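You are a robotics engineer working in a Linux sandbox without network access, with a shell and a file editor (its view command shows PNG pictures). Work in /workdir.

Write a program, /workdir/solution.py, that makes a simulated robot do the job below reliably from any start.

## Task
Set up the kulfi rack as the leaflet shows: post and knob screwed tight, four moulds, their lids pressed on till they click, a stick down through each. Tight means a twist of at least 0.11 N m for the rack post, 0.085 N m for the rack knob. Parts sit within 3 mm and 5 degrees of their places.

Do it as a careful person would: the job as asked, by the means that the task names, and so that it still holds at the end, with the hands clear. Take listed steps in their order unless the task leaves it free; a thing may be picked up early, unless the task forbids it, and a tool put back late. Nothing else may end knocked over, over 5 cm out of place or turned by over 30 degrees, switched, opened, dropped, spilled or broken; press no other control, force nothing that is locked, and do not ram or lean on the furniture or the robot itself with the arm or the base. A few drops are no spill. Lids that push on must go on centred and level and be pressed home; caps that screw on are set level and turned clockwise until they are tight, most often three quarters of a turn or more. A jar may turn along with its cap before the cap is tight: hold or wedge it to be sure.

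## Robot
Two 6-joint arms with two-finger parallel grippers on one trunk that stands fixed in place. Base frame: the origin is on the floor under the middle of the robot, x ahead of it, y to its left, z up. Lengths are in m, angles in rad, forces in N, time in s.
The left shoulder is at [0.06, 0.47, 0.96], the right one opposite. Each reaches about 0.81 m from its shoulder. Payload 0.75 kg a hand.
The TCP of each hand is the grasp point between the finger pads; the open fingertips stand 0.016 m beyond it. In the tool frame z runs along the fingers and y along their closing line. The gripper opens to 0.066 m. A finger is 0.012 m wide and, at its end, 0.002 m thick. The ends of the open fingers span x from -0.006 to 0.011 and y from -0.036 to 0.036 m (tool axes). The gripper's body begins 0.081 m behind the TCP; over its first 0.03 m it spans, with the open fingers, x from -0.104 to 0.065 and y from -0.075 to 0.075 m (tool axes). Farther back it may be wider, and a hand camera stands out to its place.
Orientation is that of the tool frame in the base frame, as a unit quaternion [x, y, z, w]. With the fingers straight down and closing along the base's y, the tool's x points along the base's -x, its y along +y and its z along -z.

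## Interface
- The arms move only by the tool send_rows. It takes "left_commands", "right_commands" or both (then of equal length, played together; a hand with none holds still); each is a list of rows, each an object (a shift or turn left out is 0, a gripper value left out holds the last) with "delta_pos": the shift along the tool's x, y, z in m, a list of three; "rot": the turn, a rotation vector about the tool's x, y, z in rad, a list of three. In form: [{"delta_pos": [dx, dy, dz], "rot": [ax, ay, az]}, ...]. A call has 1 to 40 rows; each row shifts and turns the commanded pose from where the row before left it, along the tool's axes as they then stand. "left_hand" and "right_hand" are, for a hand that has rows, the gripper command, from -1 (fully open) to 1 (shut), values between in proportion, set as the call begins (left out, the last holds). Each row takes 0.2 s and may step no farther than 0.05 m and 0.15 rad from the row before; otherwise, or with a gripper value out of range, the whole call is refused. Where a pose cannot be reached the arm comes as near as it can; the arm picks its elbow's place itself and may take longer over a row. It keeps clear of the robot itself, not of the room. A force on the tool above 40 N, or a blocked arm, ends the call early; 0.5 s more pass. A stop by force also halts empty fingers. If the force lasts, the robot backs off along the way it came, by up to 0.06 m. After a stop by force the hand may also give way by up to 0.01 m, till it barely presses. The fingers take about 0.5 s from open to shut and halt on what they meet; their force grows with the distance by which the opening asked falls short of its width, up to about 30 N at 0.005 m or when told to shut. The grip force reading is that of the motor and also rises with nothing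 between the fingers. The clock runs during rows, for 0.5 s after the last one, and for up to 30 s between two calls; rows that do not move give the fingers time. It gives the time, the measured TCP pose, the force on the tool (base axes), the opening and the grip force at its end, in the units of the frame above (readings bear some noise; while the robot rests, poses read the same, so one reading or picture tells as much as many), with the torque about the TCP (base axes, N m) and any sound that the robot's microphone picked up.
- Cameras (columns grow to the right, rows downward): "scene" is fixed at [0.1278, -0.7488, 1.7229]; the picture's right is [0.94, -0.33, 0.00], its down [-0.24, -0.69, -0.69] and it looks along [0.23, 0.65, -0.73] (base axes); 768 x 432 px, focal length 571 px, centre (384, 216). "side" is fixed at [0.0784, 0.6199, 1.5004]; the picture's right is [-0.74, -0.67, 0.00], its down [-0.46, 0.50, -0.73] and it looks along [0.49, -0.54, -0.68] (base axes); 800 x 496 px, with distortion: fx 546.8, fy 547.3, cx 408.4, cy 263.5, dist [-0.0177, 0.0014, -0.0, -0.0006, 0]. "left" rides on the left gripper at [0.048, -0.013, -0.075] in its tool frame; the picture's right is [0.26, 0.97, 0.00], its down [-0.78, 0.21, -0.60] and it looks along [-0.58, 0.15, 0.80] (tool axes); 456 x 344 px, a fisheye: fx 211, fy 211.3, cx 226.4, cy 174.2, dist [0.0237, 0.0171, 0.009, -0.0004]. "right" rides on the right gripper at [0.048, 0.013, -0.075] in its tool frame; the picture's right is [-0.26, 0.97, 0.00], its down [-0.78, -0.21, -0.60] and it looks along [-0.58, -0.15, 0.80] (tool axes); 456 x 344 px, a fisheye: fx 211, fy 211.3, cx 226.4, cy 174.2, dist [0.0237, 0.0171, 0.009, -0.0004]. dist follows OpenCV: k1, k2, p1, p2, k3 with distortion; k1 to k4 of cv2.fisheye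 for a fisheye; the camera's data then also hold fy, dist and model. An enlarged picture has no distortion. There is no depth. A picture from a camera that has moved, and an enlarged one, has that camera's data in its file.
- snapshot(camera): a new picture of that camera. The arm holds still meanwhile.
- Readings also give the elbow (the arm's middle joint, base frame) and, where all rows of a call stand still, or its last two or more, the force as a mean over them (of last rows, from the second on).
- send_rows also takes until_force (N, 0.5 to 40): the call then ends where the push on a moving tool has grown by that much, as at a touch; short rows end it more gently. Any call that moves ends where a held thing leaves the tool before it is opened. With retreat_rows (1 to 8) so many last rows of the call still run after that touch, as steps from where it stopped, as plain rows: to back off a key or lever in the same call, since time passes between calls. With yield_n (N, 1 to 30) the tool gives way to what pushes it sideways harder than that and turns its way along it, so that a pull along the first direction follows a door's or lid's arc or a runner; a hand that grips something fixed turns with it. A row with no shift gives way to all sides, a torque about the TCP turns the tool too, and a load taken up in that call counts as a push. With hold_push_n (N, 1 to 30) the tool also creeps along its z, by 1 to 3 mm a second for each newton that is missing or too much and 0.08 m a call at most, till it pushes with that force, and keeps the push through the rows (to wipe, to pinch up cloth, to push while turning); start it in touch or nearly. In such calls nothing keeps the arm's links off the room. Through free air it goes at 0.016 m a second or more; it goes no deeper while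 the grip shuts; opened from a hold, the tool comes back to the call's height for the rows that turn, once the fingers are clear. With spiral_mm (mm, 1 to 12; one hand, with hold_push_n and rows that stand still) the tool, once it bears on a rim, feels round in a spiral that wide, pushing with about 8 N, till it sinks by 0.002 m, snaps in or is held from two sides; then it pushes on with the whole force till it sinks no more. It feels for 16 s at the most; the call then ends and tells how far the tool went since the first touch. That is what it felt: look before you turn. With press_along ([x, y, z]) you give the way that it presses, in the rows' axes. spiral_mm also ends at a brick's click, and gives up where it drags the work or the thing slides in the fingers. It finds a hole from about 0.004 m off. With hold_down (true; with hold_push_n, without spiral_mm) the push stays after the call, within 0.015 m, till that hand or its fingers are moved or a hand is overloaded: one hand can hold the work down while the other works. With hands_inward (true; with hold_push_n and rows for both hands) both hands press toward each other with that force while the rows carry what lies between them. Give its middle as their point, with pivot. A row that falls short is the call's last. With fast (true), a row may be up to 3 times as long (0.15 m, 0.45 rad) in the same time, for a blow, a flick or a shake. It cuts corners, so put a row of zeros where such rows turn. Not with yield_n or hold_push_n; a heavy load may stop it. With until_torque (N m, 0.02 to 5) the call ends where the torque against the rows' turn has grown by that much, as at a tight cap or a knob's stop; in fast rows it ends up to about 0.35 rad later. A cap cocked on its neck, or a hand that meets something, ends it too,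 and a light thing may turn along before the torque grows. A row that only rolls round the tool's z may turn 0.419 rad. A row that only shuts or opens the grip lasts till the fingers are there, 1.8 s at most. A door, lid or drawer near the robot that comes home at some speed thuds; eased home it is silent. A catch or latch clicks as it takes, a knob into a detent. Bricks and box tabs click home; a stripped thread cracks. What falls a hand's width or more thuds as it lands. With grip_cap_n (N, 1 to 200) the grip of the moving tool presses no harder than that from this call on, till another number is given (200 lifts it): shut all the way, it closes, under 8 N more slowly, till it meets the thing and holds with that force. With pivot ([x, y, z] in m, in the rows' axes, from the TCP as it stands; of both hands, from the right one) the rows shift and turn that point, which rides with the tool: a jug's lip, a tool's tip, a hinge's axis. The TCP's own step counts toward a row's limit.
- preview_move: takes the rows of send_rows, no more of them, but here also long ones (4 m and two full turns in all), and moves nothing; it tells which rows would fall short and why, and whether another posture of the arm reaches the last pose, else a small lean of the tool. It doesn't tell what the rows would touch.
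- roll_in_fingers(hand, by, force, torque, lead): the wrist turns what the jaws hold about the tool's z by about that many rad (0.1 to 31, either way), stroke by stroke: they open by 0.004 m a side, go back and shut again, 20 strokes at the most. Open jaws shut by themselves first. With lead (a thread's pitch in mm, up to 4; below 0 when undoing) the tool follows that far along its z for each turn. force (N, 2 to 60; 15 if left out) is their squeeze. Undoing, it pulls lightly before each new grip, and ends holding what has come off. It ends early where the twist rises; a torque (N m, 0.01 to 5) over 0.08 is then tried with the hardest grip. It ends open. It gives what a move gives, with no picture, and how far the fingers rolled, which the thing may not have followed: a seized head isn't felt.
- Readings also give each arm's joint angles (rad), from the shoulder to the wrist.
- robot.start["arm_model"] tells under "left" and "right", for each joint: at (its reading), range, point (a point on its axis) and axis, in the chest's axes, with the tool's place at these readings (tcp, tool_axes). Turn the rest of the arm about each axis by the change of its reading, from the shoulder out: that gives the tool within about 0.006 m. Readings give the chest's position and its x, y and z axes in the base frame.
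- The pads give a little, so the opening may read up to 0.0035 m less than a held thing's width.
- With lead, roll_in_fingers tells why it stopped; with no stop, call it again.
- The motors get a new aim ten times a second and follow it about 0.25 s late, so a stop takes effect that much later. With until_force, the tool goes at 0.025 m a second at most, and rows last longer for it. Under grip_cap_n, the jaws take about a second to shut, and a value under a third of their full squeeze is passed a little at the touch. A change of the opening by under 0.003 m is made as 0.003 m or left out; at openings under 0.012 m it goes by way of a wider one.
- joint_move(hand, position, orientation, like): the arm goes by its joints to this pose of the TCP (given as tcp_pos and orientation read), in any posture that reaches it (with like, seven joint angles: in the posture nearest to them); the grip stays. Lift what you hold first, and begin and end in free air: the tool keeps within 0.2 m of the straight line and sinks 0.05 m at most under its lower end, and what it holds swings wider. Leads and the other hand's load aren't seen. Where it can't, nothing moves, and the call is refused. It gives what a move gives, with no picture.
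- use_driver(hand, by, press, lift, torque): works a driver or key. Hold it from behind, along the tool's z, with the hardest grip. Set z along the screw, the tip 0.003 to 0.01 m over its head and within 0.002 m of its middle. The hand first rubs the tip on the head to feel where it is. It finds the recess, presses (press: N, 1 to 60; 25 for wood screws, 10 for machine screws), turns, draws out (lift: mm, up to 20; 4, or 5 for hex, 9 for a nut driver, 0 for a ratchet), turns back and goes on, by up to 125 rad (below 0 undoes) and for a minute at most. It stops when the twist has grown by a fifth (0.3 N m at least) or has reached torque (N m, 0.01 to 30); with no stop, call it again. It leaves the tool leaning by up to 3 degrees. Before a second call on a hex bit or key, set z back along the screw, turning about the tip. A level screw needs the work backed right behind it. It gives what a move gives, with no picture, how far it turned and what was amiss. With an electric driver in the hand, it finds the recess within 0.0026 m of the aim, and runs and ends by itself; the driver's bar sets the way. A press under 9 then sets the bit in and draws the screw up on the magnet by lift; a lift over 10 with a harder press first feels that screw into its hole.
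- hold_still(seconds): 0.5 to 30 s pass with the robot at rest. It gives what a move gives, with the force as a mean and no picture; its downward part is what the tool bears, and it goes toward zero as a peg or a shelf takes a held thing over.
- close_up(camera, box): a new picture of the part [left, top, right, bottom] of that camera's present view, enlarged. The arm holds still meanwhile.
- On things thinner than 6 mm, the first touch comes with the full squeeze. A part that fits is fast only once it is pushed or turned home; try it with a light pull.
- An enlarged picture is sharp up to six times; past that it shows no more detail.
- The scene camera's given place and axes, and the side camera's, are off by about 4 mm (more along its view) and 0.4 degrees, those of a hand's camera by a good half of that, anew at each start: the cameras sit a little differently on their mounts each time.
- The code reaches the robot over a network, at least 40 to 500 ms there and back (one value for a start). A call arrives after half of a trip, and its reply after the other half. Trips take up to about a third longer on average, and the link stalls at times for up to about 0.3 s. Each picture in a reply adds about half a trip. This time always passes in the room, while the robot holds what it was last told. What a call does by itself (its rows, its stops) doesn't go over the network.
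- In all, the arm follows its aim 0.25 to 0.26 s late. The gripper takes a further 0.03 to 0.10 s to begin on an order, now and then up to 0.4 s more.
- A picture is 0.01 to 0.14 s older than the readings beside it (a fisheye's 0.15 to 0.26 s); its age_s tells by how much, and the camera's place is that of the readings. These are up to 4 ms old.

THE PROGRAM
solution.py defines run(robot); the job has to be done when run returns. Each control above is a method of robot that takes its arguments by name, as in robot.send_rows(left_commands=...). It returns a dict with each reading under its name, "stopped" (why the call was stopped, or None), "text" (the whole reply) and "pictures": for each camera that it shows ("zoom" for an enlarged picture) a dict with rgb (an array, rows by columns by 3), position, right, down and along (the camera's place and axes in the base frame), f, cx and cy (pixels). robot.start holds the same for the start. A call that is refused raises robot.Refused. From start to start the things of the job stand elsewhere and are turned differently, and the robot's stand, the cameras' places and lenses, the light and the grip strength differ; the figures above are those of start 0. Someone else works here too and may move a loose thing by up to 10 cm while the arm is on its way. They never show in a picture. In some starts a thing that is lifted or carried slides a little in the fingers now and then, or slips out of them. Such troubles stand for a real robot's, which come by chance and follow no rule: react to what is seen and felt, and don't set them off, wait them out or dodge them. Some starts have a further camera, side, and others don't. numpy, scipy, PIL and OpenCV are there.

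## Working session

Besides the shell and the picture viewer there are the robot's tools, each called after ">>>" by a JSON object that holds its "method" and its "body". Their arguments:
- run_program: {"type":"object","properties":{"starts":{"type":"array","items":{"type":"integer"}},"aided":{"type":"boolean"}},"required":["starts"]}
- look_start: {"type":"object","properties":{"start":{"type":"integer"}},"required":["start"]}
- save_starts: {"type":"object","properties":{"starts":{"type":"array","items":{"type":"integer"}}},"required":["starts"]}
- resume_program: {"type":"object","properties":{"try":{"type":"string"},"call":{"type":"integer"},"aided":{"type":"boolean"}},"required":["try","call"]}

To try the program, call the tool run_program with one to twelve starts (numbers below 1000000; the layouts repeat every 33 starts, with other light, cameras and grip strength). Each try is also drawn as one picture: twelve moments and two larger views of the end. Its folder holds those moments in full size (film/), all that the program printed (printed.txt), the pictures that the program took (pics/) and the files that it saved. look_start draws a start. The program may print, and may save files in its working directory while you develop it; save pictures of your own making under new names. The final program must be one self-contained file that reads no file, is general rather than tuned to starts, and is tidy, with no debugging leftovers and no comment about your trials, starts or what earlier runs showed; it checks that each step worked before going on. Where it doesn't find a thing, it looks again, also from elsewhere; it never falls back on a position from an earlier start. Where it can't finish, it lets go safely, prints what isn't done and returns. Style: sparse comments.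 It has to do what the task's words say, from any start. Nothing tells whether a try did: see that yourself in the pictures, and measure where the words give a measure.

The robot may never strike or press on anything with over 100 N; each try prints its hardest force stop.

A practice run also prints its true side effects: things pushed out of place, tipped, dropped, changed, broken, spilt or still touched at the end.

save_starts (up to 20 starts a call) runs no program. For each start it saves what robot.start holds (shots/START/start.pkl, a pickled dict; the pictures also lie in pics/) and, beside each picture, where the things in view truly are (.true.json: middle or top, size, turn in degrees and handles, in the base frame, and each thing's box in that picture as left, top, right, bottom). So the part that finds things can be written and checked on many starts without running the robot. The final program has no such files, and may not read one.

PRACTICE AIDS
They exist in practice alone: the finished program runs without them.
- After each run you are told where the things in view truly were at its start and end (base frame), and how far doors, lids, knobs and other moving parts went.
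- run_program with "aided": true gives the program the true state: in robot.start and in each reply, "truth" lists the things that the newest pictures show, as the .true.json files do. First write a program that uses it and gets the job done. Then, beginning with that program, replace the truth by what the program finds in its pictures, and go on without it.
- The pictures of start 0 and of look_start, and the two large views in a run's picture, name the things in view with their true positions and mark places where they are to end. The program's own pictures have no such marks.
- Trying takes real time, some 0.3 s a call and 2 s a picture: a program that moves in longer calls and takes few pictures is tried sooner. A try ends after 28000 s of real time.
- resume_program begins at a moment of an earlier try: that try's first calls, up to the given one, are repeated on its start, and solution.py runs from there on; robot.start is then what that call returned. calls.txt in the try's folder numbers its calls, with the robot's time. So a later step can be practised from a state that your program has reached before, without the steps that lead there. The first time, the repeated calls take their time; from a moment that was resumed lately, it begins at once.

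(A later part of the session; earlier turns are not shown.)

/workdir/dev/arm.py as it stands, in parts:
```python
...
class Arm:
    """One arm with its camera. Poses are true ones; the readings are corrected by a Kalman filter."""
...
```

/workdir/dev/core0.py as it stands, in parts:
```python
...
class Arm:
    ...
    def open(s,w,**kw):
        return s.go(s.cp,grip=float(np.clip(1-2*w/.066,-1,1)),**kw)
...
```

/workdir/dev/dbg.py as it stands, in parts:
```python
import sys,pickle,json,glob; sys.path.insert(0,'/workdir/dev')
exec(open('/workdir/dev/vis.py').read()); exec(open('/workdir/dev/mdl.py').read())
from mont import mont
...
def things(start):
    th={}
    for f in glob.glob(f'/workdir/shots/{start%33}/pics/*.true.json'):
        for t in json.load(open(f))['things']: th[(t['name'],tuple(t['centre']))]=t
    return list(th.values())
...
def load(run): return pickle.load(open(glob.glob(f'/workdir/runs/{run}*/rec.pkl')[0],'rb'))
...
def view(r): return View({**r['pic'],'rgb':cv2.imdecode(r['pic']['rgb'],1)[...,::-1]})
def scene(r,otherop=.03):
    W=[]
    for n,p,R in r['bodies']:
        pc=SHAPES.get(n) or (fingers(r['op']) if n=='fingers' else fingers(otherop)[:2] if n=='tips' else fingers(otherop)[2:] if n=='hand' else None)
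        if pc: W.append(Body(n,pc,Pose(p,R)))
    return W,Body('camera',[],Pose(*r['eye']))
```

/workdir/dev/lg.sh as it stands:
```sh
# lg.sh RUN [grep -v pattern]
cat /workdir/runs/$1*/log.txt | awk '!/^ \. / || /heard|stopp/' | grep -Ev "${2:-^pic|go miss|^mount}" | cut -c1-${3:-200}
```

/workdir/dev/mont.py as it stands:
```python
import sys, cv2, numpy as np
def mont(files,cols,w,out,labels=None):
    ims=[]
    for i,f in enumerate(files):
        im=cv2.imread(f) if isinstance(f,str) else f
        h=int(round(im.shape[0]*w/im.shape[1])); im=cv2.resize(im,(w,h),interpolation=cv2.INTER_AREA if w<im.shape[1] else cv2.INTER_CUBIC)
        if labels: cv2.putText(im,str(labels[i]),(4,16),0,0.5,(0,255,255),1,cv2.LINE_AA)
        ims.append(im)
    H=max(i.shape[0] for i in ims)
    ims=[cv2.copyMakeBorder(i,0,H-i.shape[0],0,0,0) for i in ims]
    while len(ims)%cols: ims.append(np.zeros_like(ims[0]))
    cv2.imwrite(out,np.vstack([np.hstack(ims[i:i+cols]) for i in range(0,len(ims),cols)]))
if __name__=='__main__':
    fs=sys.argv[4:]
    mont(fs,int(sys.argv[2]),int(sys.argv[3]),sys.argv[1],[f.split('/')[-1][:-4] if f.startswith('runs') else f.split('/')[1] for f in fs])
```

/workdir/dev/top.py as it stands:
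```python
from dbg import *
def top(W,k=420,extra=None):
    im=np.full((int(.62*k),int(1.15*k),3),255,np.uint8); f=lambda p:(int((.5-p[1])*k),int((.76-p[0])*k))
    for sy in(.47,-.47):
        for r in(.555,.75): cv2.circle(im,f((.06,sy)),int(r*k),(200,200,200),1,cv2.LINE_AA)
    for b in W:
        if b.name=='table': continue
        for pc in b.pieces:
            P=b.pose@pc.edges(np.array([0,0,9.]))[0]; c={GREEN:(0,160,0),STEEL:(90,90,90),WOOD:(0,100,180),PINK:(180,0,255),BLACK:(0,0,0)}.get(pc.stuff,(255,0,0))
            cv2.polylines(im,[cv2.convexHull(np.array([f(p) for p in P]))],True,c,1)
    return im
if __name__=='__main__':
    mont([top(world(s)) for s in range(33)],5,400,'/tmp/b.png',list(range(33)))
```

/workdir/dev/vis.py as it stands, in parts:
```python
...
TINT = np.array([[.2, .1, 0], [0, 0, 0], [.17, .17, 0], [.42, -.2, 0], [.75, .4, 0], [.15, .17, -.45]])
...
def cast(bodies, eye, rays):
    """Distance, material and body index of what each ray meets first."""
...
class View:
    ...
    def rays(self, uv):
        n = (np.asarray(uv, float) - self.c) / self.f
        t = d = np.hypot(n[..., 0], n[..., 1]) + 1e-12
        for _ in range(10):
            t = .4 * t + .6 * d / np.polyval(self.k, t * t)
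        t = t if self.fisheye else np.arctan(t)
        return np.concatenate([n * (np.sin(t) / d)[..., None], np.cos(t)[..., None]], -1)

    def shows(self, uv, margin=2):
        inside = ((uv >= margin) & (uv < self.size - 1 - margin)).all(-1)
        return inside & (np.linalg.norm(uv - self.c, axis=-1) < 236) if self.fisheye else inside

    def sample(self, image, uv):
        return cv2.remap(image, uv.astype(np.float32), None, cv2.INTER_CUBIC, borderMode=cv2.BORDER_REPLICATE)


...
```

```bash
cd /workdir; for s in 12 45 78 111; do echo "=== $s"; awk '/^## lid/{n++} n>=1' runs/020_start$s/log.txt | awk '!/^ \. / || /heard|stopp/' | grep -Ev '^pic|go miss' | sed 's/(lid \[0.[45][^)]*)//g; s/(lid \[0.39[^)]*)//g; s/(mould \[0.436[^)]*)//g; s/(stick \[0.529[^)]*)//g' | cut -c1-170; done; head -1 runs/020_start45/log.txt
```

```text
=== 12
## lid
plan lid [0.5]
at grasp [0.58 0.48 -0.21 0.88 -0.47 2.63]
over [0.9 1.7 17.6] [-0.018 0.011 1]
over [-0.2 -1.1 11.2] [-0.016 0.019 1]
over [0.07 -0.72 6.63] [-0.015 0.02 1]
over [0.74 -0.03 3.62] [-0.016 0.019 1]
foot [0.65 -0.03 -6.13] [-0.018 0.019 1]
foot [0.01 -0.37 -6.06] [-0.016 0.02 1]
TRUE    (mould [0.298, -0.052, 0.804] -70 0)  (lid [0.298, -0.053, 0.856] 160 1)   (rack [0.336, -0.091, 0.794] -91 0)
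press 5 [0.699 -0.305 0.773] [-0.4 -0.8 8.1] None
press 10 [0.683 -0.429 0.747] [-1.2 -4.5 6.9] None
press 15 [0.572 -0.609 0.633] [1.7 4.3 13] None
press 20 [0.566 -0.73 0.623] [2.5 5.3 17.8] None
 . 174 r send 5 [297.4 -53.6 876.3] lag [5 7 18] F [0 2 17] Tz 0.11 op 13.6 32 heard: snap
press 25 [0.635 -0.852 0.373] [0.5 1.7 16.9] None
press 30 [0.62 -0.859 -0.357] [1 1.9 24.5] None
press 35 [0.61 -0.96 -1.08] [-3 -7.1 25.2] None
lid at [-0.2 0.4 -8.6] [-0.003 -0.003 1]
TRUE    (mould [0.298, -0.053, 0.804] -70 0)  (lid [0.298, -0.053, 0.853] 160 0)   (rack [0.336, -0.091, 0.794] -91 0)
left at <[-1.4 2.7 2.4] z[-0.0 -0.004 1.0]>
lid at [-4.1 0.3 -7.3] [0.014 0.003 1]
TRUE    (mould [0.297, -0.051, 0.804] -75 0)  (lid [0.297, -0.051, 0.853] 156 0)   (rack [0.336, -0.091, 0.794] -91 0)
## stick
plan stick [0.2, 0.4, 0.6, 0.8]
at grasp [0.39 0.67 0.72 -0.44 1.22 4.73]
over [0.4 1 21.4] [-0.025 -0.027 0.999]
over [0.3 -0.3 10.1] [-0.006 -0.003 1]
over [0.89 0.66 3.91] [0 -0.002 1]
enter [0.63 -0.93 -6.59]
in True
foot [-0.19 -0.73 -6.6] [-0.001 0.002 1]
TRUE    (stick [0.297, -0.052, 0.925] -91 0)
foot -0.015 [0.5 -0.5 -14.6] [-0.002 0.001 1] [0.9 2.8 4.1]
TRUE    (stick [0.297, -0.053, 0.917] -91 0)
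foot -0.05 [2 -0.4 -49.5] [-0.004 -0.001 1] [0.3 2.2 4.6]
foot -0.09 [2.2 -0.5 -89.7] [-0.005 -0.004 1] [1.2 1.8 3.9]
TRUE    (stick [0.298, -0.053, 0.842] -91 0)
foot -0.1 [2.5 -0.1 -100] [-0.004 -0.002 1] [1.2 1.7 4.7]
foot -0.11 [3.8 1.9 -105] [-0.009 -0.01 1] [2.5 4.3 13.3]
foot -0.117 [5.9 4.9 -106.5] [-0.02 -0.02 1] [2.2 3.3 16.9]
TRUE    (stick [0.299, -0.05, 0.827] -90 0)
left at <[0.0 0.0 0.0] z[-0.0 -0.0 1.0]>
TRUE    (stick [0.299, -0.05, 0.827] -90 0)  (lid [0.299, -0.051, 0.853] 155 0)  
=== 45
## lid
plan lid [1.3]
at grasp [-0.6 0.04 0.01 0.79 0.96 1.1]
over [0.8 1.3 17.7] [0.003 -0.013 1]
over [0.3 -0.6 10.8] [-0.004 -0.021 1]
over [0.33 0.71 2.4] [-0.001 -0.022 1]
foot [-0.58 -0.21 -6.8] [-0.001 -0.019 1]
foot [-0.3 -0.18 -6.67] [-0.001 -0.021 1]
TRUE    (mould [0.298, -0.054, 0.804] -69 0) (lid [0.298, -0.054, 0.855] 134 2)    (rack [0.335, -0.092, 0.794] -91 0)
press 5 [-0.7 1.12 2.4] [1.6 0.3 7.8] None
press 10 [-0.59 1.78 1.83] [3.5 1.3 11.8] None
press 15 [-0.42 1.72 1.85] [0 -0.9 12.5] None
press 20 [-0.37 1.77 1.82] [-1.3 -1 18] None
 . 146 r send 5 [298.2 -60.5 874.9] lag [4 6 19] F [-5 -7 20] Tz -0.2 op 13.9 33 heard: snap
press 25 [-0.34 1.27 1.04] [-5.2 -7.3 20] None
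press 30 [-0.21 1.32 1.02] [0.9 -2.7 25] None
press 35 [-0.07 1.5 1] [-7.4 -8.9 30.9] None
lid at [-1.3 0.7 -8.2] [0.005 -0.002 1]
TRUE    (mould [0.298, -0.053, 0.804] -70 0) (lid [0.298, -0.053, 0.853] 133 0)    (rack [0.335, -0.092, 0.794] -91 0)
left at <[-4.2 2.2 3.8] z[-0.026 0.004 1.0]>
lid at [1.6 -1.7 -7.6] [-0.001 -0.005 1]
TRUE    (mould [0.299, -0.052, 0.804] -71 0) (lid [0.299, -0.052, 0.853] 132 0)    (rack [0.335, -0.092, 0.794] -91 0)
## stick
plan stick [0.2, 0.4, 0.6, 0.8]
at grasp [0.01 0.02 -1.22 -2.4 3.36 0.87]
over [-0.5 -2.7 19.6] [0.004 0 1]
over [-0.1 -0.9 12] [0.003 0 1]
over [-0.44 -0.67 6] [0.003 0.002 1]
over [-0.6 -0.72 4.64] [0.003 0.002 1]
over [-0.48 0.12 2.75] [0.001 0.002 1]
enter [-0.1 -0.6 -7.8]
in True
foot [0.1 -0.6 -8.2] [0.003 0 1]
TRUE    (stick [0.298, -0.053, 0.924] -91 0)
foot -0.015 [0 -0.4 -15.8] [0.003 0.001 1] [0.2 1.5 4.7]
TRUE    (stick [0.299, -0.053, 0.917] -91 0)
foot -0.05 [0.6 -0.5 -50.7] [0 0.001 1] [1.1 2.4 4.6]
foot -0.09 [-0.3 0 -89.7] [0.006 0.001 1] [0.5 2.2 5.5]
TRUE    (stick [0.298, -0.052, 0.843] -90 1)
foot -0.1 [-0.1 -0.4 -100.3] [0.002 -0.001 1] [1.4 1.7 4.3]
foot -0.11 [1.3 1.7 -105.3] [-0.002 -0.01 1] [1.3 2 15.5]
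foot -0.117 [2.6 5.6 -106.5] [-0.008 -0.027 1] [-0.6 1.3 19.9]
TRUE    (stick [0.299, -0.051, 0.827] -91 1)
left at <[0.0 -0.0 0.0] z[-0.0 0.0 1.0]>
TRUE    (stick [0.299, -0.052, 0.827] -91 0) (lid [0.299, -0.051, 0.853] 127 0)   
=== 78
## lid
plan lid [0.9]
at grasp [-0.55 -0.56 -0.11 -2 3.04 0.32]
over [0.2 2.3 16.3] [-0.004 -0.022 1]
over [1.4 0.4 10.2] [-0.006 -0.022 1]
over [1.55 -0.54 4.3] [0.004 0.002 1]
over [1.25 -0.32 3.45] [0.002 0 1]
over [-1.07 -1.02 2.11] [0.004 0 1]
foot [-0.54 0.82 -5.77] [0.003 -0.001 1]
foot [1.08 1.46 -6.39] [0.018 -0.006 1]
TRUE    (mould [0.299, -0.051, 0.805] -72 0)  (lid [0.3, -0.051, 0.856] 126 2)   (rack [0.336, -0.091, 0.794] -91 0)
left at <[-1.0 1.9 -2.9] z[0.006 -0.004 1.0]>
TRUE  (lid [0.3, -0.051, 0.854] 127 0)  
press 5 [-0.719 -0.469 0.603] [-0.8 -2.3 7.1] None
press 10 [-0.517 -0.179 0.511] [2 3.5 13.3] None
press 15 [-0.519 -0.188 0.413] [2.9 7.1 15.2] None
press 20 [-0.602 -0.276 0.434] [0.9 2.1 16.9] None
 . 175 r send 5 [299.9 -49.8 881.3] lag [4 3 14] F [-4 -7 18] Tz -0.01 op 0 26 heard: snap
press 25 [-0.472 -0.575 -0.645] [-4.1 -7.2 17.7] None
press 30 [-0.472 -0.676 -0.646] [0.4 -0.5 26.3] None
press 35 [-0.371 -0.676 -0.545] [-4 -8.2 27.2] None
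lid at [0 0 -4] [0 0 1]
TRUE    (mould [0.3, -0.051, 0.804] -73 0)  (lid [0.3, -0.051, 0.853] 126 0)   (rack [0.336, -0.091, 0.794] -91 0)
lid at [0.2 0.89 -6.43] [-0.018 -0.015 1]
TRUE    (mould [0.299, -0.051, 0.804] -73 0)  (lid [0.299, -0.051, 0.853] 126 0)   (rack [0.336, -0.091, 0.794] -91 0)
## stick
plan stick [0.2, 0.4, 0.6, 0.8]
at grasp [-0.92 0.24 -1.29 -5.07 4.6 1.85]
over [-1.1 -1.5 20.6] [0.014 0.002 1]
over [0.3 0.3 13] [0.011 0.001 1]
over [-0.87 0.98 4.09] [0.01 0.001 1]
enter [-1.5 0.8 -7.5]
in True
foot [-0.1 0.2 -9.7] [0.013 0.006 1]
TRUE    (stick [0.3, -0.051, 0.924] -89 1)
foot -0.015 [-0.8 1.6 -15.3] [0.011 0.004 1] [0.4 1.6 5.2]
TRUE    (stick [0.3, -0.05, 0.918] -89 1)
foot -0.05 [-1.9 0.1 -50.3] [0.012 0.009 1] [-0.4 1.4 5]
foot -0.09 [-1.1 -1.1 -89.9] [0.009 0.01 1] [1.8 1.2 4.8]
TRUE    (stick [0.299, -0.052, 0.844] -89 1)
foot -0.1 [-2.5 -1.2 -100.5] [0.012 0.008 1] [1 2.6 3.7]
foot -0.11 [-1.5 -0.4 -106.7] [0.009 0.004 1] [0.2 0.4 7.4]
foot -0.117 [0.1 1.9 -107.3] [0.004 -0.003 1] [-1.3 -2.2 16.5]
TRUE    (stick [0.299, -0.051, 0.827] -89 2)
left at <[0.0 -0.0 0.0] z[0.0 0.0 1.0]>
TRUE    (stick [0.299, -0.052, 0.828] -89 1)  (lid [0.299, -0.051, 0.853] 126 0)  
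=== 111
## lid
plan lid [2.0]
at grasp [-0.189 -0.213 0.505 0.036 -0.684 0.212]
over [-0.9 4.5 18.7] [-0.001 -0.003 1]
over [-0.5 3.4 11.8] [-0.002 -0.002 1]
over [0.33 2.08 4.91] [0.001 0.001 1]
over [0.05 1.12 3.6] [0 0.005 1]
over [-0.04 -0.91 3.53] [-0.004 0.008 1]
foot [0.11 -0.3 -4.97] [-0.005 0.003 1]
foot [-0.1 1.73 -4.71] [0 0 1]
TRUE    (mould [0.297, -0.051, 0.804] 150 0) (lid [0.297, -0.051, 0.857] 143 0)    (rack [0.335, -0.09, 0.794] -91 0)
press 5 [-0.7 -1.62 -0.89] [-0.2 -3 5.8] None
press 10 [-0.57 -1.45 -1.01] [-2.3 -4.9 7.3] None
press 15 [-0.38 -1.33 -1] [-6.6 -8.7 10.8] None
press 20 [-0.17 -1.15 -1.1] [-5.4 -8.4 16.8] None
 . 170 r send 5 [300.6 -59.3 873.2] lag [1 3 15] F [-4 -9 21] Tz 0.09 op 13 33 heard: snap
press 25 [-0.22 -0.78 -1.94] [-4.1 -9.1 21.1] None
press 30 [-0.01 -0.89 -2.15] [-5.8 -11.4 25.3] None
press 35 [0.19 -0.69 -2.65] [-6.5 -13 30.2] None
lid at [0.5 3.4 -7.9] [0.004 0.003 1]
TRUE    (mould [0.297, -0.05, 0.804] 149 0) (lid [0.297, -0.05, 0.853] 142 1)    (rack [0.335, -0.089, 0.794] -91 0)
left at <[1.0 1.6 3.0] z[0.001 -0.006 1.0]>
lid at [1.8 0 -9.3] [0 0.003 1]
TRUE    (mould [0.298, -0.051, 0.804] 154 0) (lid [0.298, -0.051, 0.853] 147 0)    (rack [0.335, -0.089, 0.794] -91 0)
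## stick
plan stick [0.2, 0.4, 0.6, 0.8]
at grasp [-0.5 -0.4 -0.5 -0.8 0.6 -7.3]
over [0.2 1 20.5] [0.003 -0.006 1]
over [0.6 1.8 14.3] [0.001 -0.01 1]
over [0.53 0.74 3.64] [0.005 -0.001 1]
over [0.55 0.76 3.68] [0.007 -0.003 1]
over [0.14 -0.61 3.73] [0.005 0 1]
enter [-0.54 0.71 -4.47]
in True
foot [0.39 0.47 -4.29] [0.004 -0.01 1]
TRUE    (stick [0.298, -0.05, 0.926] -90 1)
foot -0.015 [0.1 0 -14.8] [0.004 -0.007 1] [0.8 0.8 4.8]
TRUE    (stick [0.299, -0.049, 0.916] -90 0)
foot -0.05 [-0.1 0.2 -49.9] [0 -0.008 1] [1.3 2.9 4.9]
foot -0.09 [-0.3 -0.2 -89.6] [0.005 -0.007 1] [0.5 1.9 4]
TRUE    (stick [0.298, -0.049, 0.841] -90 1)
foot -0.1 [0 -0.1 -100] [0.004 -0.006 1] [-0.1 1.7 5.1]
foot -0.11 [1 0.9 -103.3] [0 -0.011 1] [0.5 0.6 15.6]
foot -0.117 [2.6 3.3 -105.3] [-0.008 -0.022 1] [-1.3 -0.3 17.7]
TRUE    (stick [0.298, -0.049, 0.827] -89 1)
left at <[-0.0 -0.0 0.0] z[-0.0 0.0 1.0]>
TRUE    (stick [0.298, -0.049, 0.827] -89 0) (lid [0.298, -0.049, 0.853] 149 0)   
cwd /workdir/runs/020_start45 1
```

```bash
cd /workdir; python3 dev/top.py; python3 -c "
import cv2; im=cv2.imread('/tmp/b.png'); print(im.shape)"
```

```text
(1512, 2000, 3)
```

View /tmp/b.png

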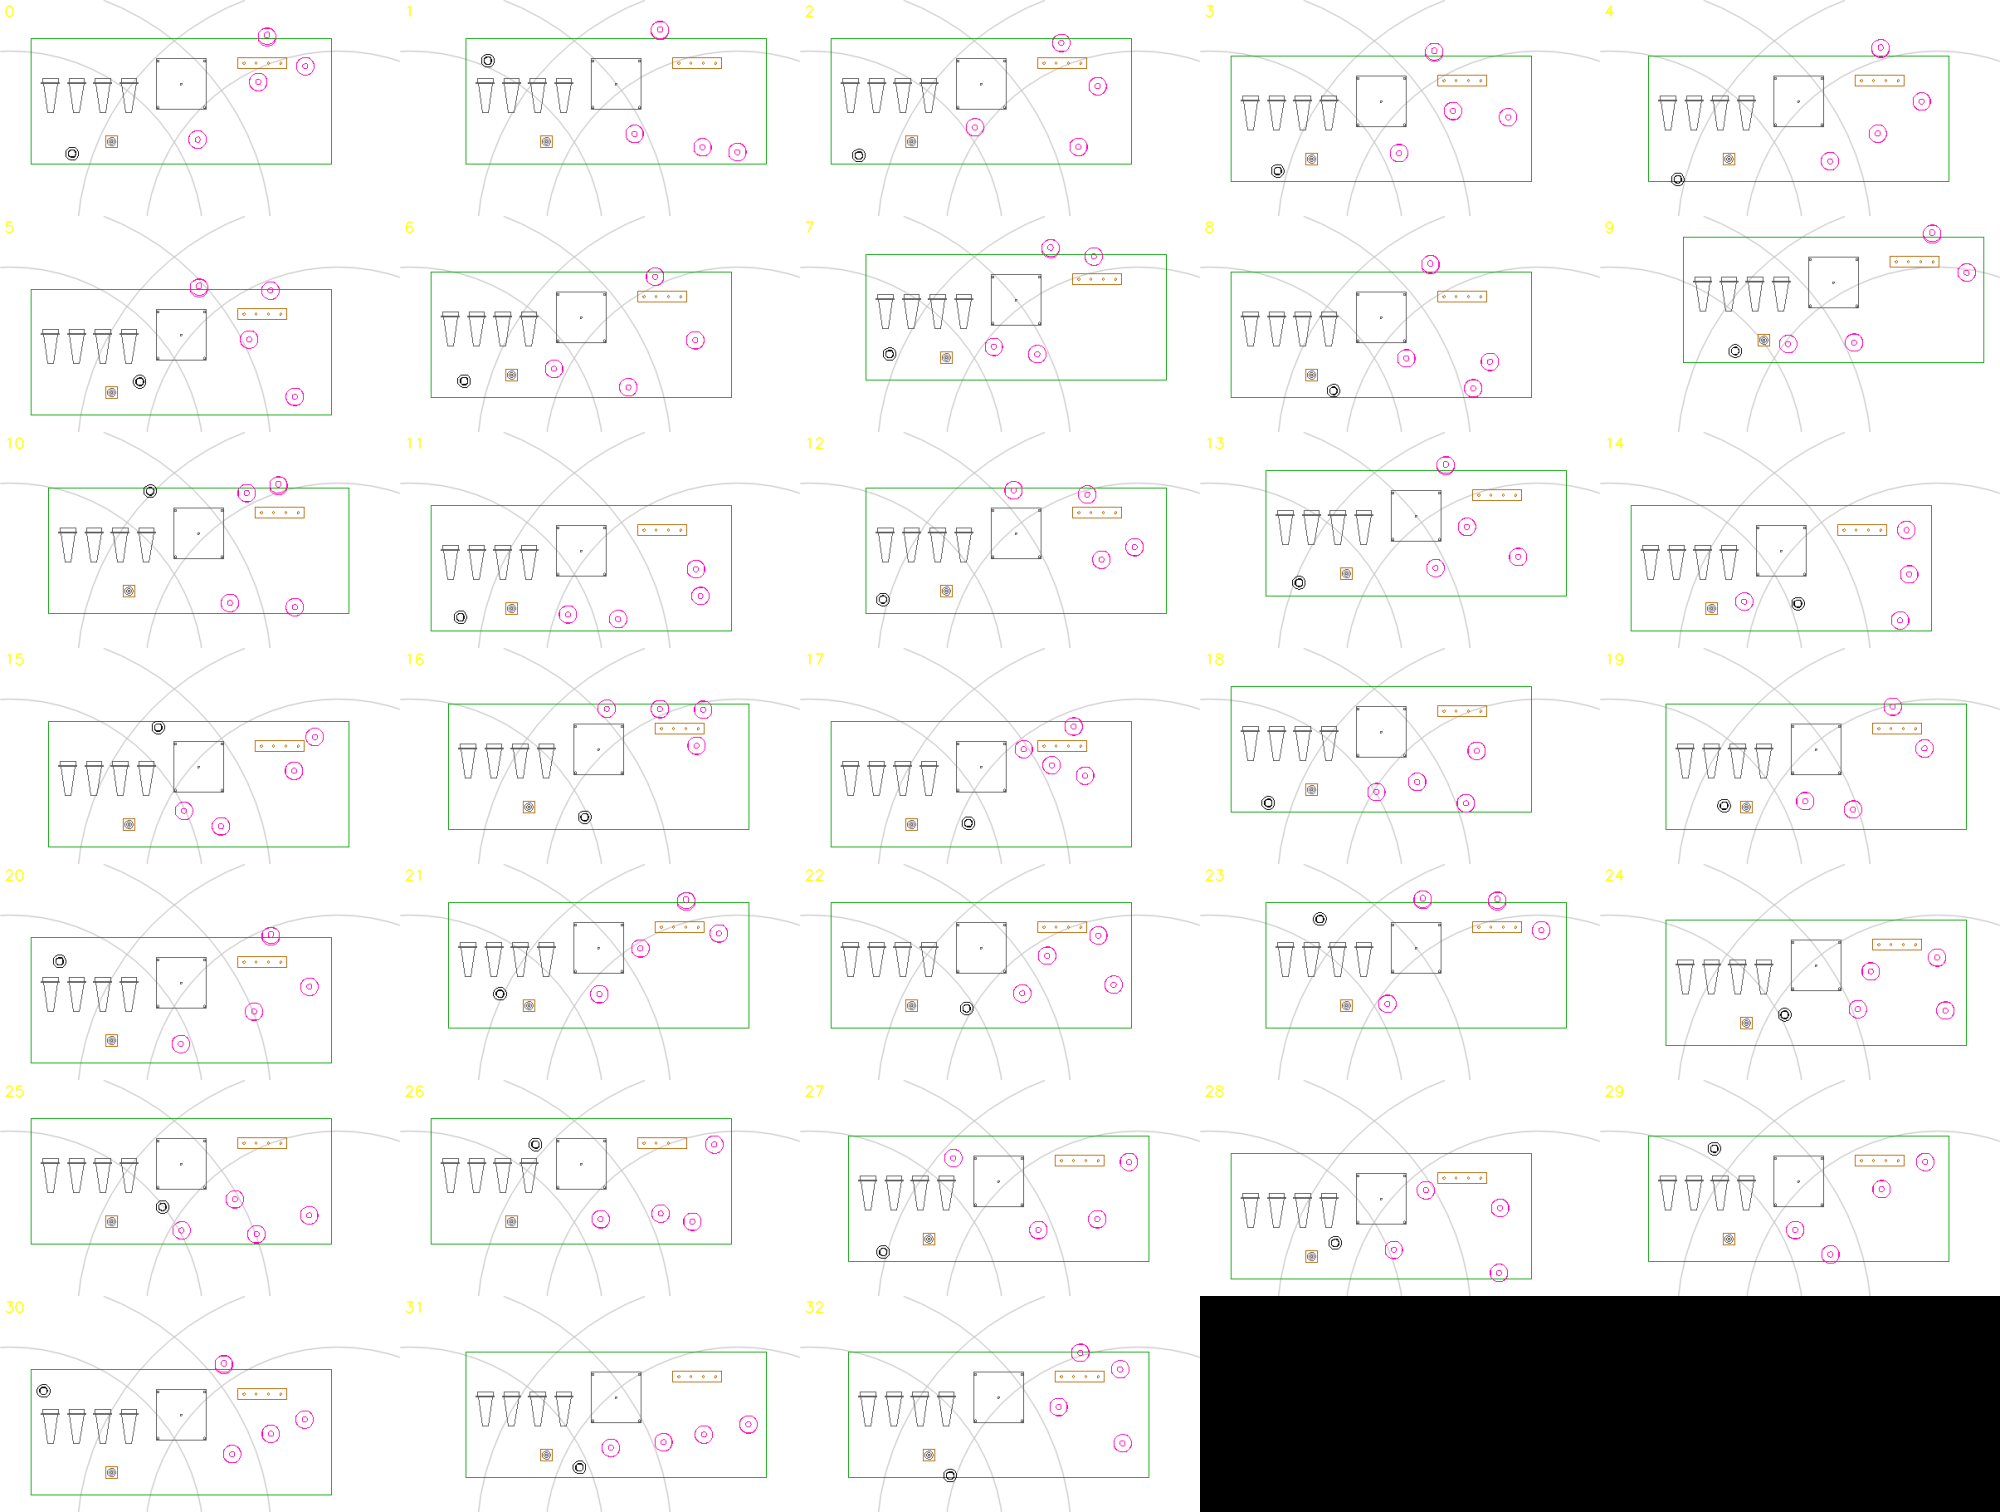

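```bash
cd /workdir
python3 - <<'E'
import sys; sys.path.insert(0,'dev')
from dbg import *
for s in range(33):
    T=things(s); B=[t for t in T if t['name']=='green parts board'][0]['centre']
    f=lambda t:'(%4d %4d%s)'%(round(1000*(t['centre'][0]-B[0])),round(1000*(t['centre'][1]-B[1])),' t%d z%d'%(t['tilt'],1000*t['centre'][2]) if t['tilt']>2 or abs(t['centre'][2]-(.753 if 'lid' in t['name'] else .757))>.0015 else '')
    print(s,B[:2],'K',*[f(t) for t in T if 'knob' in t['name']],'L',*[f(t) for t in T if 'lid' in t['name']], sorted({t['name'] for t in T}-{'kulfi mould','bamboo stick','rack post','rack knob','mould lid','kulfi rack','green parts board'}))
E
```

```text
0 [0.469, -0.02] K (-149  313) L (-109  -47) (  56 -221) ( 101 -356) ( 187 -246 t26 z751) []
1 [0.469, -0.12] K ( 117  368) L (-145 -348) (-131 -248) ( 205 -126 t15 z747) ( -93  -53) []
2 [0.469, -0.02] K (-155  351) L ( -74   18) ( 168 -230) (  44 -334) (-130 -279) []
3 [0.419, -0.02] K (-149  297) L (  23 -206) (   5 -364) ( 193 -152 t20 z749) ( -98  -51) []
4 [0.419, -0.07] K (-173  347) L ( 203 -235 t15 z747) (  50 -353) ( -42 -227) (-121  -90) []
5 [0.369, -0.02] K ( -84  119) L ( 177 -256) (-127 -326) (  37 -195) ( 187  -51 t27 z751) []
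6 [0.419, -0.02] K (-132  336) L (-150 -135) ( 167 -212) ( -97   78) ( -15 -327) []
7 [0.469, -0.12] K (-105  363) L (-105  -61) ( -84   64) ( 175 -223) ( 199  -99 t17 z748) []
8 [0.419, -0.02] K (-160  137) L (-153 -264) ( 203 -141 t15 z747) ( -77 -312) ( -67  -72) []
9 [0.519, -0.17] K (-146  282) L (  79 -382) (-122  -59) (-126  130) ( 191 -283 t22 z749) []
10 [0.419, -0.07] K ( 171  139) L ( 189 -229 t24 z750) (-149  -90) (-161 -276) ( 166 -138) []
11 [0.369, -0.02] K (-140  347) L (  -2 -329) ( -79 -342) (-145 -106) (-132   38) []
12 [0.419, -0.12] K (-139  382) L (  11 -340) ( -25 -245) ( 174    7) ( 162 -204) []
13 [0.469, -0.12] K (-141  336) L ( -99  -56) (  19 -146) ( 196  -85 t18 z748) ( -67 -293) []
14 [0.369, -0.02] K (-101  -48) L ( -95  106) ( 110 -359) (-149 -341) ( -17 -367) []
15 [0.369, -0.07] K ( 163  116) L ( -76   42) (-120  -64) ( 136 -333) (  39 -274) []
16 [0.419, -0.07] K (-144   40) L ( 164 -300) ( 166 -176) ( 167  -23) (  61 -281) []
17 [0.369, -0.02] K (-111   37) L ( 101 -122) ( 166 -265) (  55 -202) (  25 -298) []
18 [0.469, -0.02] K (-153  324) L ( -93 -103) (-154 -243) (  -4 -274) (-122   14) []
19 [0.419, -0.12] K (-111  264) L ( -98   31) ( 173 -220) (-122 -106) (  53 -311) []
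20 [0.369, -0.02] K ( 112  349) L (  39 -368) ( 186 -257 t27 z751) ( -32 -209) (-125    1) []
21 [0.469, -0.07] K ( -81  283) L (  49 -120) ( -82   -2) (  92 -345) ( 186 -251 t27 z751) []
22 [0.469, -0.02] K (-123   42) L ( -80 -118) (  28 -189) (  86 -336) ( -55 -380) []
23 [0.469, -0.12] K ( 133  276) L ( 101 -359) ( 187 -233 t26 z751) (-110   82) ( 190  -19 t22 z750) []
24 [0.419, -0.12] K ( -91   90) L ( -75 -120) ( -79 -371) (  33 -157) (  73 -347) []
25 [0.469, -0.02] K ( -73   54) L (-140   -1) ( -51 -154) ( -97 -367) (-151 -216) []
26 [0.469, -0.02] K ( 106  131) L ( 106 -382) (-108  -56) (-115 -319) ( -92 -228) []
27 [0.419, -0.07] K (-152  331) L ( 106 -374) ( -58 -283) ( 117  130) ( -89 -114) []
28 [0.369, -0.02] K ( -76  132) L ( -96  -36) (-162 -338) (  24 -341) (  75 -128) []
29 [0.419, -0.07] K ( 144  242) L (  28 -238) (-159  -91) ( 106 -363) ( -89   10) []
30 [0.369, -0.02] K ( 119  395) L ( -62 -146) (  -4 -257) (  37 -354) ( 196 -122 t18 z748) []
31 [0.419, -0.12] K (-150  105) L ( -27 -380) ( -56 -252) ( -94   15) ( -78 -136) []
32 [0.419, -0.07] K (-174  139) L ( -81 -356) (  23 -172) ( 131 -349) ( 178 -234) []
```

```bash
cd /workdir; python3 - <<'E'
s=open('dev/vis.py').read()
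s=s.replace('''    def sample(self, image, uv):''','''    def likeness(self, stuff):
        """How much each pixel looks like that material, from 0 to 1."""
        tint = self.tint - self.board
        tint[..., 2] = np.minimum(tint[..., 2], 0)
        worth = np.exp(-(((tint[..., None, :] - TINT[1:]) * [1, 1, .8]) ** 2).sum(-1) / .012) + 1e-30
        return (worth[..., stuff - 1] / worth.sum(-1)).astype(np.float32)

    def sample(self, image, uv):''')
open('dev/vis.py','w').write(s)
E
cat > dev/k1.py <<'E'
from dbg import *
col=np.array([[0,200,0],[200,200,200],[0,120,200],[200,0,255],[0,0,0]])
ims=[]
def add(v):
    L=np.dstack([v.likeness(k) for k in range(1,6)]); ims.append(np.clip(v.rgb,0,255).astype(np.uint8)[...,::-1]); ims.append((L@col).astype(np.uint8))
for s in (1,7,14):
    st=pickle.load(open(f'/workdir/shots/{s}/start.pkl','rb'))
    for c in ('scene','right'): add(View(st['pictures'][c]))
for s in (12,45,78,111):
    R=pickle.load(open(f'/workdir/runs/020_start{s}/rec.pkl','rb'))['rec']
    add(view(R[1 if s in(12,78) else 3]))
mont(ims,4,456,'/tmp/a.png',list(range(len(ims))))
E
cd dev; python3 k1.py; grep -h "right_hand': 1.0" ../runs/020*/log.txt | cut -c1-140 | tail -8
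```

```text
 . 213 r send 4 {'right_hand': 1.0} [528.9 -405.1 873.1] lag [0 0 -2] F [1 1 6] Tz 0.07 op 3.8 32
 . 19 r send 4 {'right_hand': 1.0} [430.8 -119.9 843.5] lag [-2 -1 -3] F [0 4 8] Tz -0.3 op 33.3 33
 . 110 r send 4 {'right_hand': 1.0} [428.5 -467.1 775.1] lag [-4 -1 -3] F [-6 0 6] Tz 0.1 op 13.9 33
 . 178 r send 4 {'right_hand': 1.0} [529 -404.6 871.9] lag [-6 -1 -21] F [8 2 1] Tz -0.03 op 3.6 33
 . 22 r send 4 {'right_hand': 1.0} [434.2 -119.1 844.2] lag [-1 0 -3] F [1 3 6] Tz -0.31 op 33.4 33
 . 112 r send 4 {'right_hand': 1.0} [392.8 -369.3 775.9] lag [-4 1 -2] F [-6 -1 7] Tz 0.1 op 13.2 33
 . 163 r send 14 {'right_hand': 1.0} [301.4 -47.9 917.3] lag [1 -2 -7] F [-7 -13 -2] Tz 0.02 op 0 26
 . 202 r send 4 {'right_hand': 1.0} [527.9 -405.7 871.6] lag [-2 0 -5] F [1 0 5] Tz 0.02 op 3.6 33
```

View /tmp/a.png

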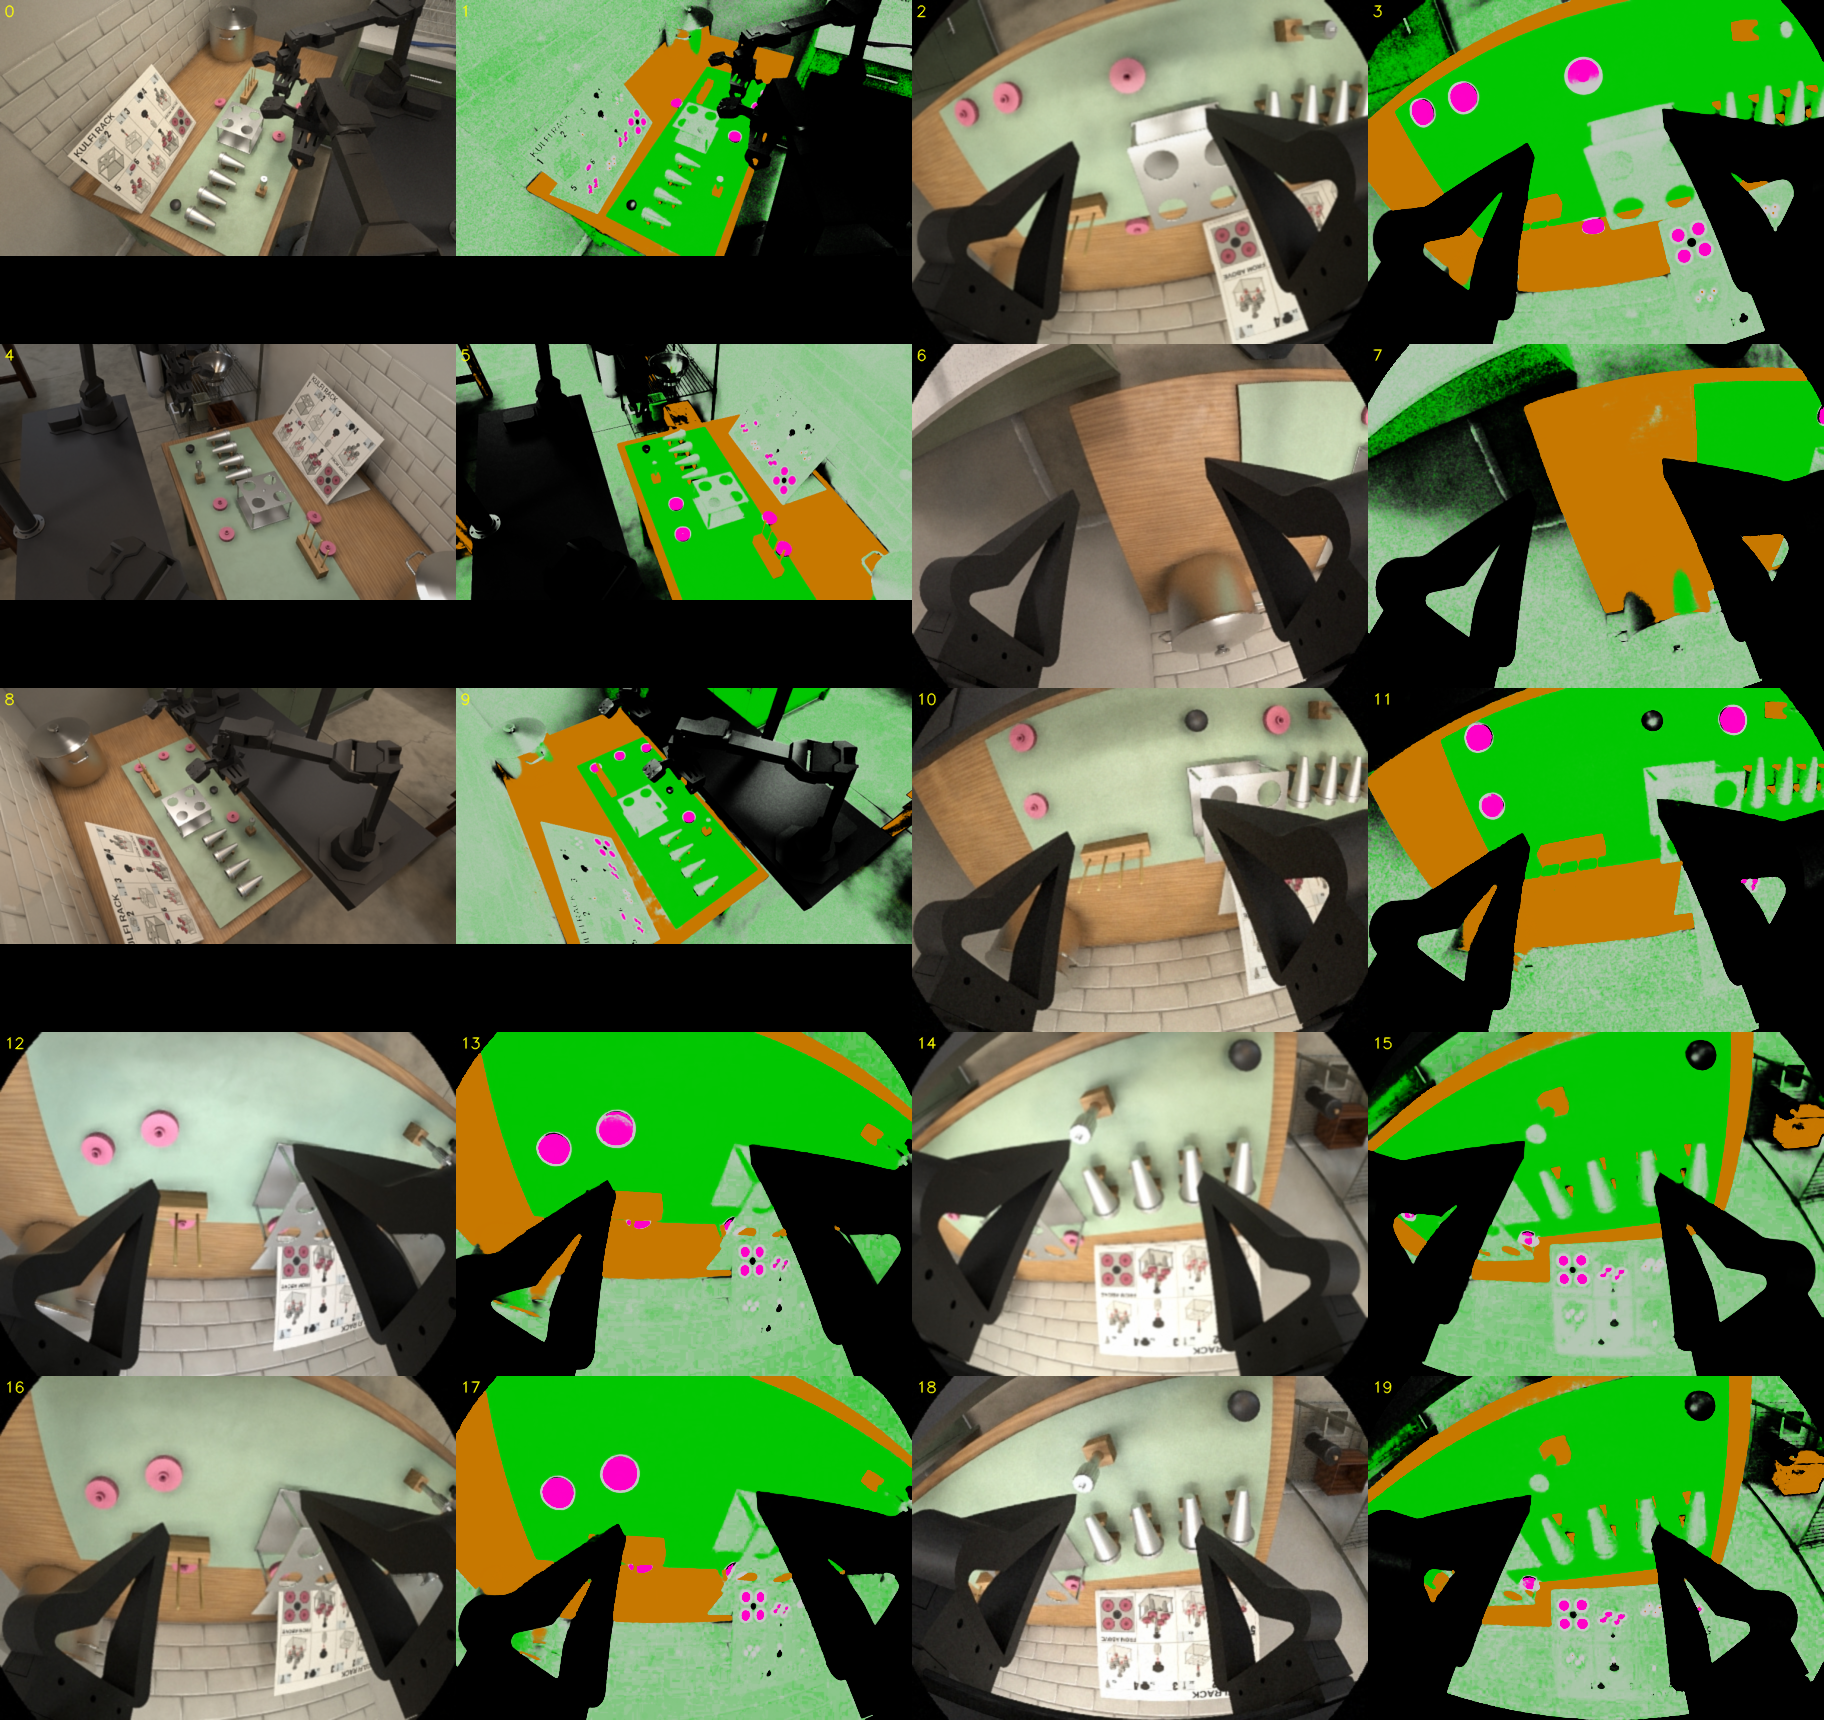

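```bash
cd /workdir/dev; cat > k2.py <<'E'
from dbg import *
D={k:[] for k in range(1,6)}; boards=[]
def take(v,cam,W):
    g=np.stack(np.meshgrid(np.arange(0,v.size[0],2),np.arange(0,v.size[1],2)),-1); far,stuff,which=cast(W,cam.p,v.rays(g.reshape(-1,2))@cam.R.T)
    stuff=stuff.reshape(g.shape[:2]); t=(v.tint-v.board)[::2,::2]; boards.append(v.board); which=which.reshape(g.shape[:2])
    fing=np.isin(which,[i for i,b in enumerate(W) if b.name in('fingers','tips','hand')])
    for k in D:
        m=cv2.erode(((stuff==k)&~fing&v.shows(g)).astype(np.uint8),np.ones((3,3)))>0
        if m.sum()>8: D[k].append(np.percentile(t[m],[25,50,75],axis=0))
for run in ['020_start12','020_start45','020_start78','020_start111','019','018','014','011']:
    R=load(run)['rec']
    for r in R[:40:2]+R[1:4:2]:
        if 'bodies' in r and not r['zoom']:
            W,cam=scene(r); take(view(r),cam.pose,W)
for k in D:
    a=np.array(D[k]); print(k,len(a)); 
    for j in range(3): print('  ',j,np.percentile(a[:,0,j],10).round(2),np.percentile(a[:,1,j],[5,50,95]).round(2),np.percentile(a[:,2,j],90).round(2))
print(np.percentile(boards,[0,5,50,95,100],axis=0).round(2))
b=[]
for s in range(33):
    st=pickle.load(open(f'/workdir/shots/{s}/start.pkl','rb'))
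    for c,p in st['pictures'].items(): b.append((c,s,View(p).board))
for c in('scene','side','left','right'): print(c,np.percentile([x[2] for x in b if x[0]==c],[0,10,50,90,100],axis=0).round(2).T.tolist())
E
python3 k2.py
```

```text
1 122
   0 -0.01 [-0.01 -0.   -0.  ] 0.01
   1 -0.02 [-0. -0.  0.] 0.01
   2 -0.05 [-0.01  0.    0.01] 0.03
2 120
   0 0.08 [0.08 0.11 0.12] 0.13
   1 0.02 [0.06 0.11 0.13] 0.14
   2 -0.22 [-0.17 -0.03  0.04] 0.07
3 121
   0 0.28 [0.3  0.33 0.34] 0.35
   1 -0.26 [-0.22 -0.2  -0.17] -0.15
   2 -0.27 [-0.25 -0.1  -0.06] -0.06
4 108
   0 0.47 [0.51 0.61 0.65] 0.66
   1 0.24 [0.26 0.3  0.32] 0.33
   2 -0.35 [-0.31 -0.13 -0.08] -0.06
5 78
   0 0.08 [0.09 0.11 0.14] 0.14
   1 0.01 [0.05 0.11 0.15] 0.17
   2 -0.49 [-0.45 -0.37 -0.19] -0.14
[[-0.12 -0.2   1.48]
 [-0.12 -0.19  1.52]
 [-0.1  -0.12  1.6 ]
 [-0.07 -0.1   1.63]
 [-0.05 -0.1   1.65]]
scene [[-0.12, -0.09, -0.06, -0.04, -0.04], [-0.28, -0.24, -0.2, -0.15, -0.13], [1.46, 1.51, 1.54, 1.59, 1.61]]
side [[-0.13, -0.12, -0.06, -0.05, -0.05], [-0.24, -0.23, -0.2, -0.15, -0.05], [1.43, 1.5, 1.54, 1.56, 1.58]]
left [[-0.12, -0.11, -0.06, -0.05, -0.04], [-0.24, -0.22, -0.2, -0.15, -0.11], [1.54, 1.55, 1.59, 1.62, 1.65]]
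right [[-0.14, -0.11, -0.06, -0.04, -0.04], [-0.25, -0.22, -0.18, -0.15, -0.11], [1.5, 1.55, 1.61, 1.64, 1.65]]
```

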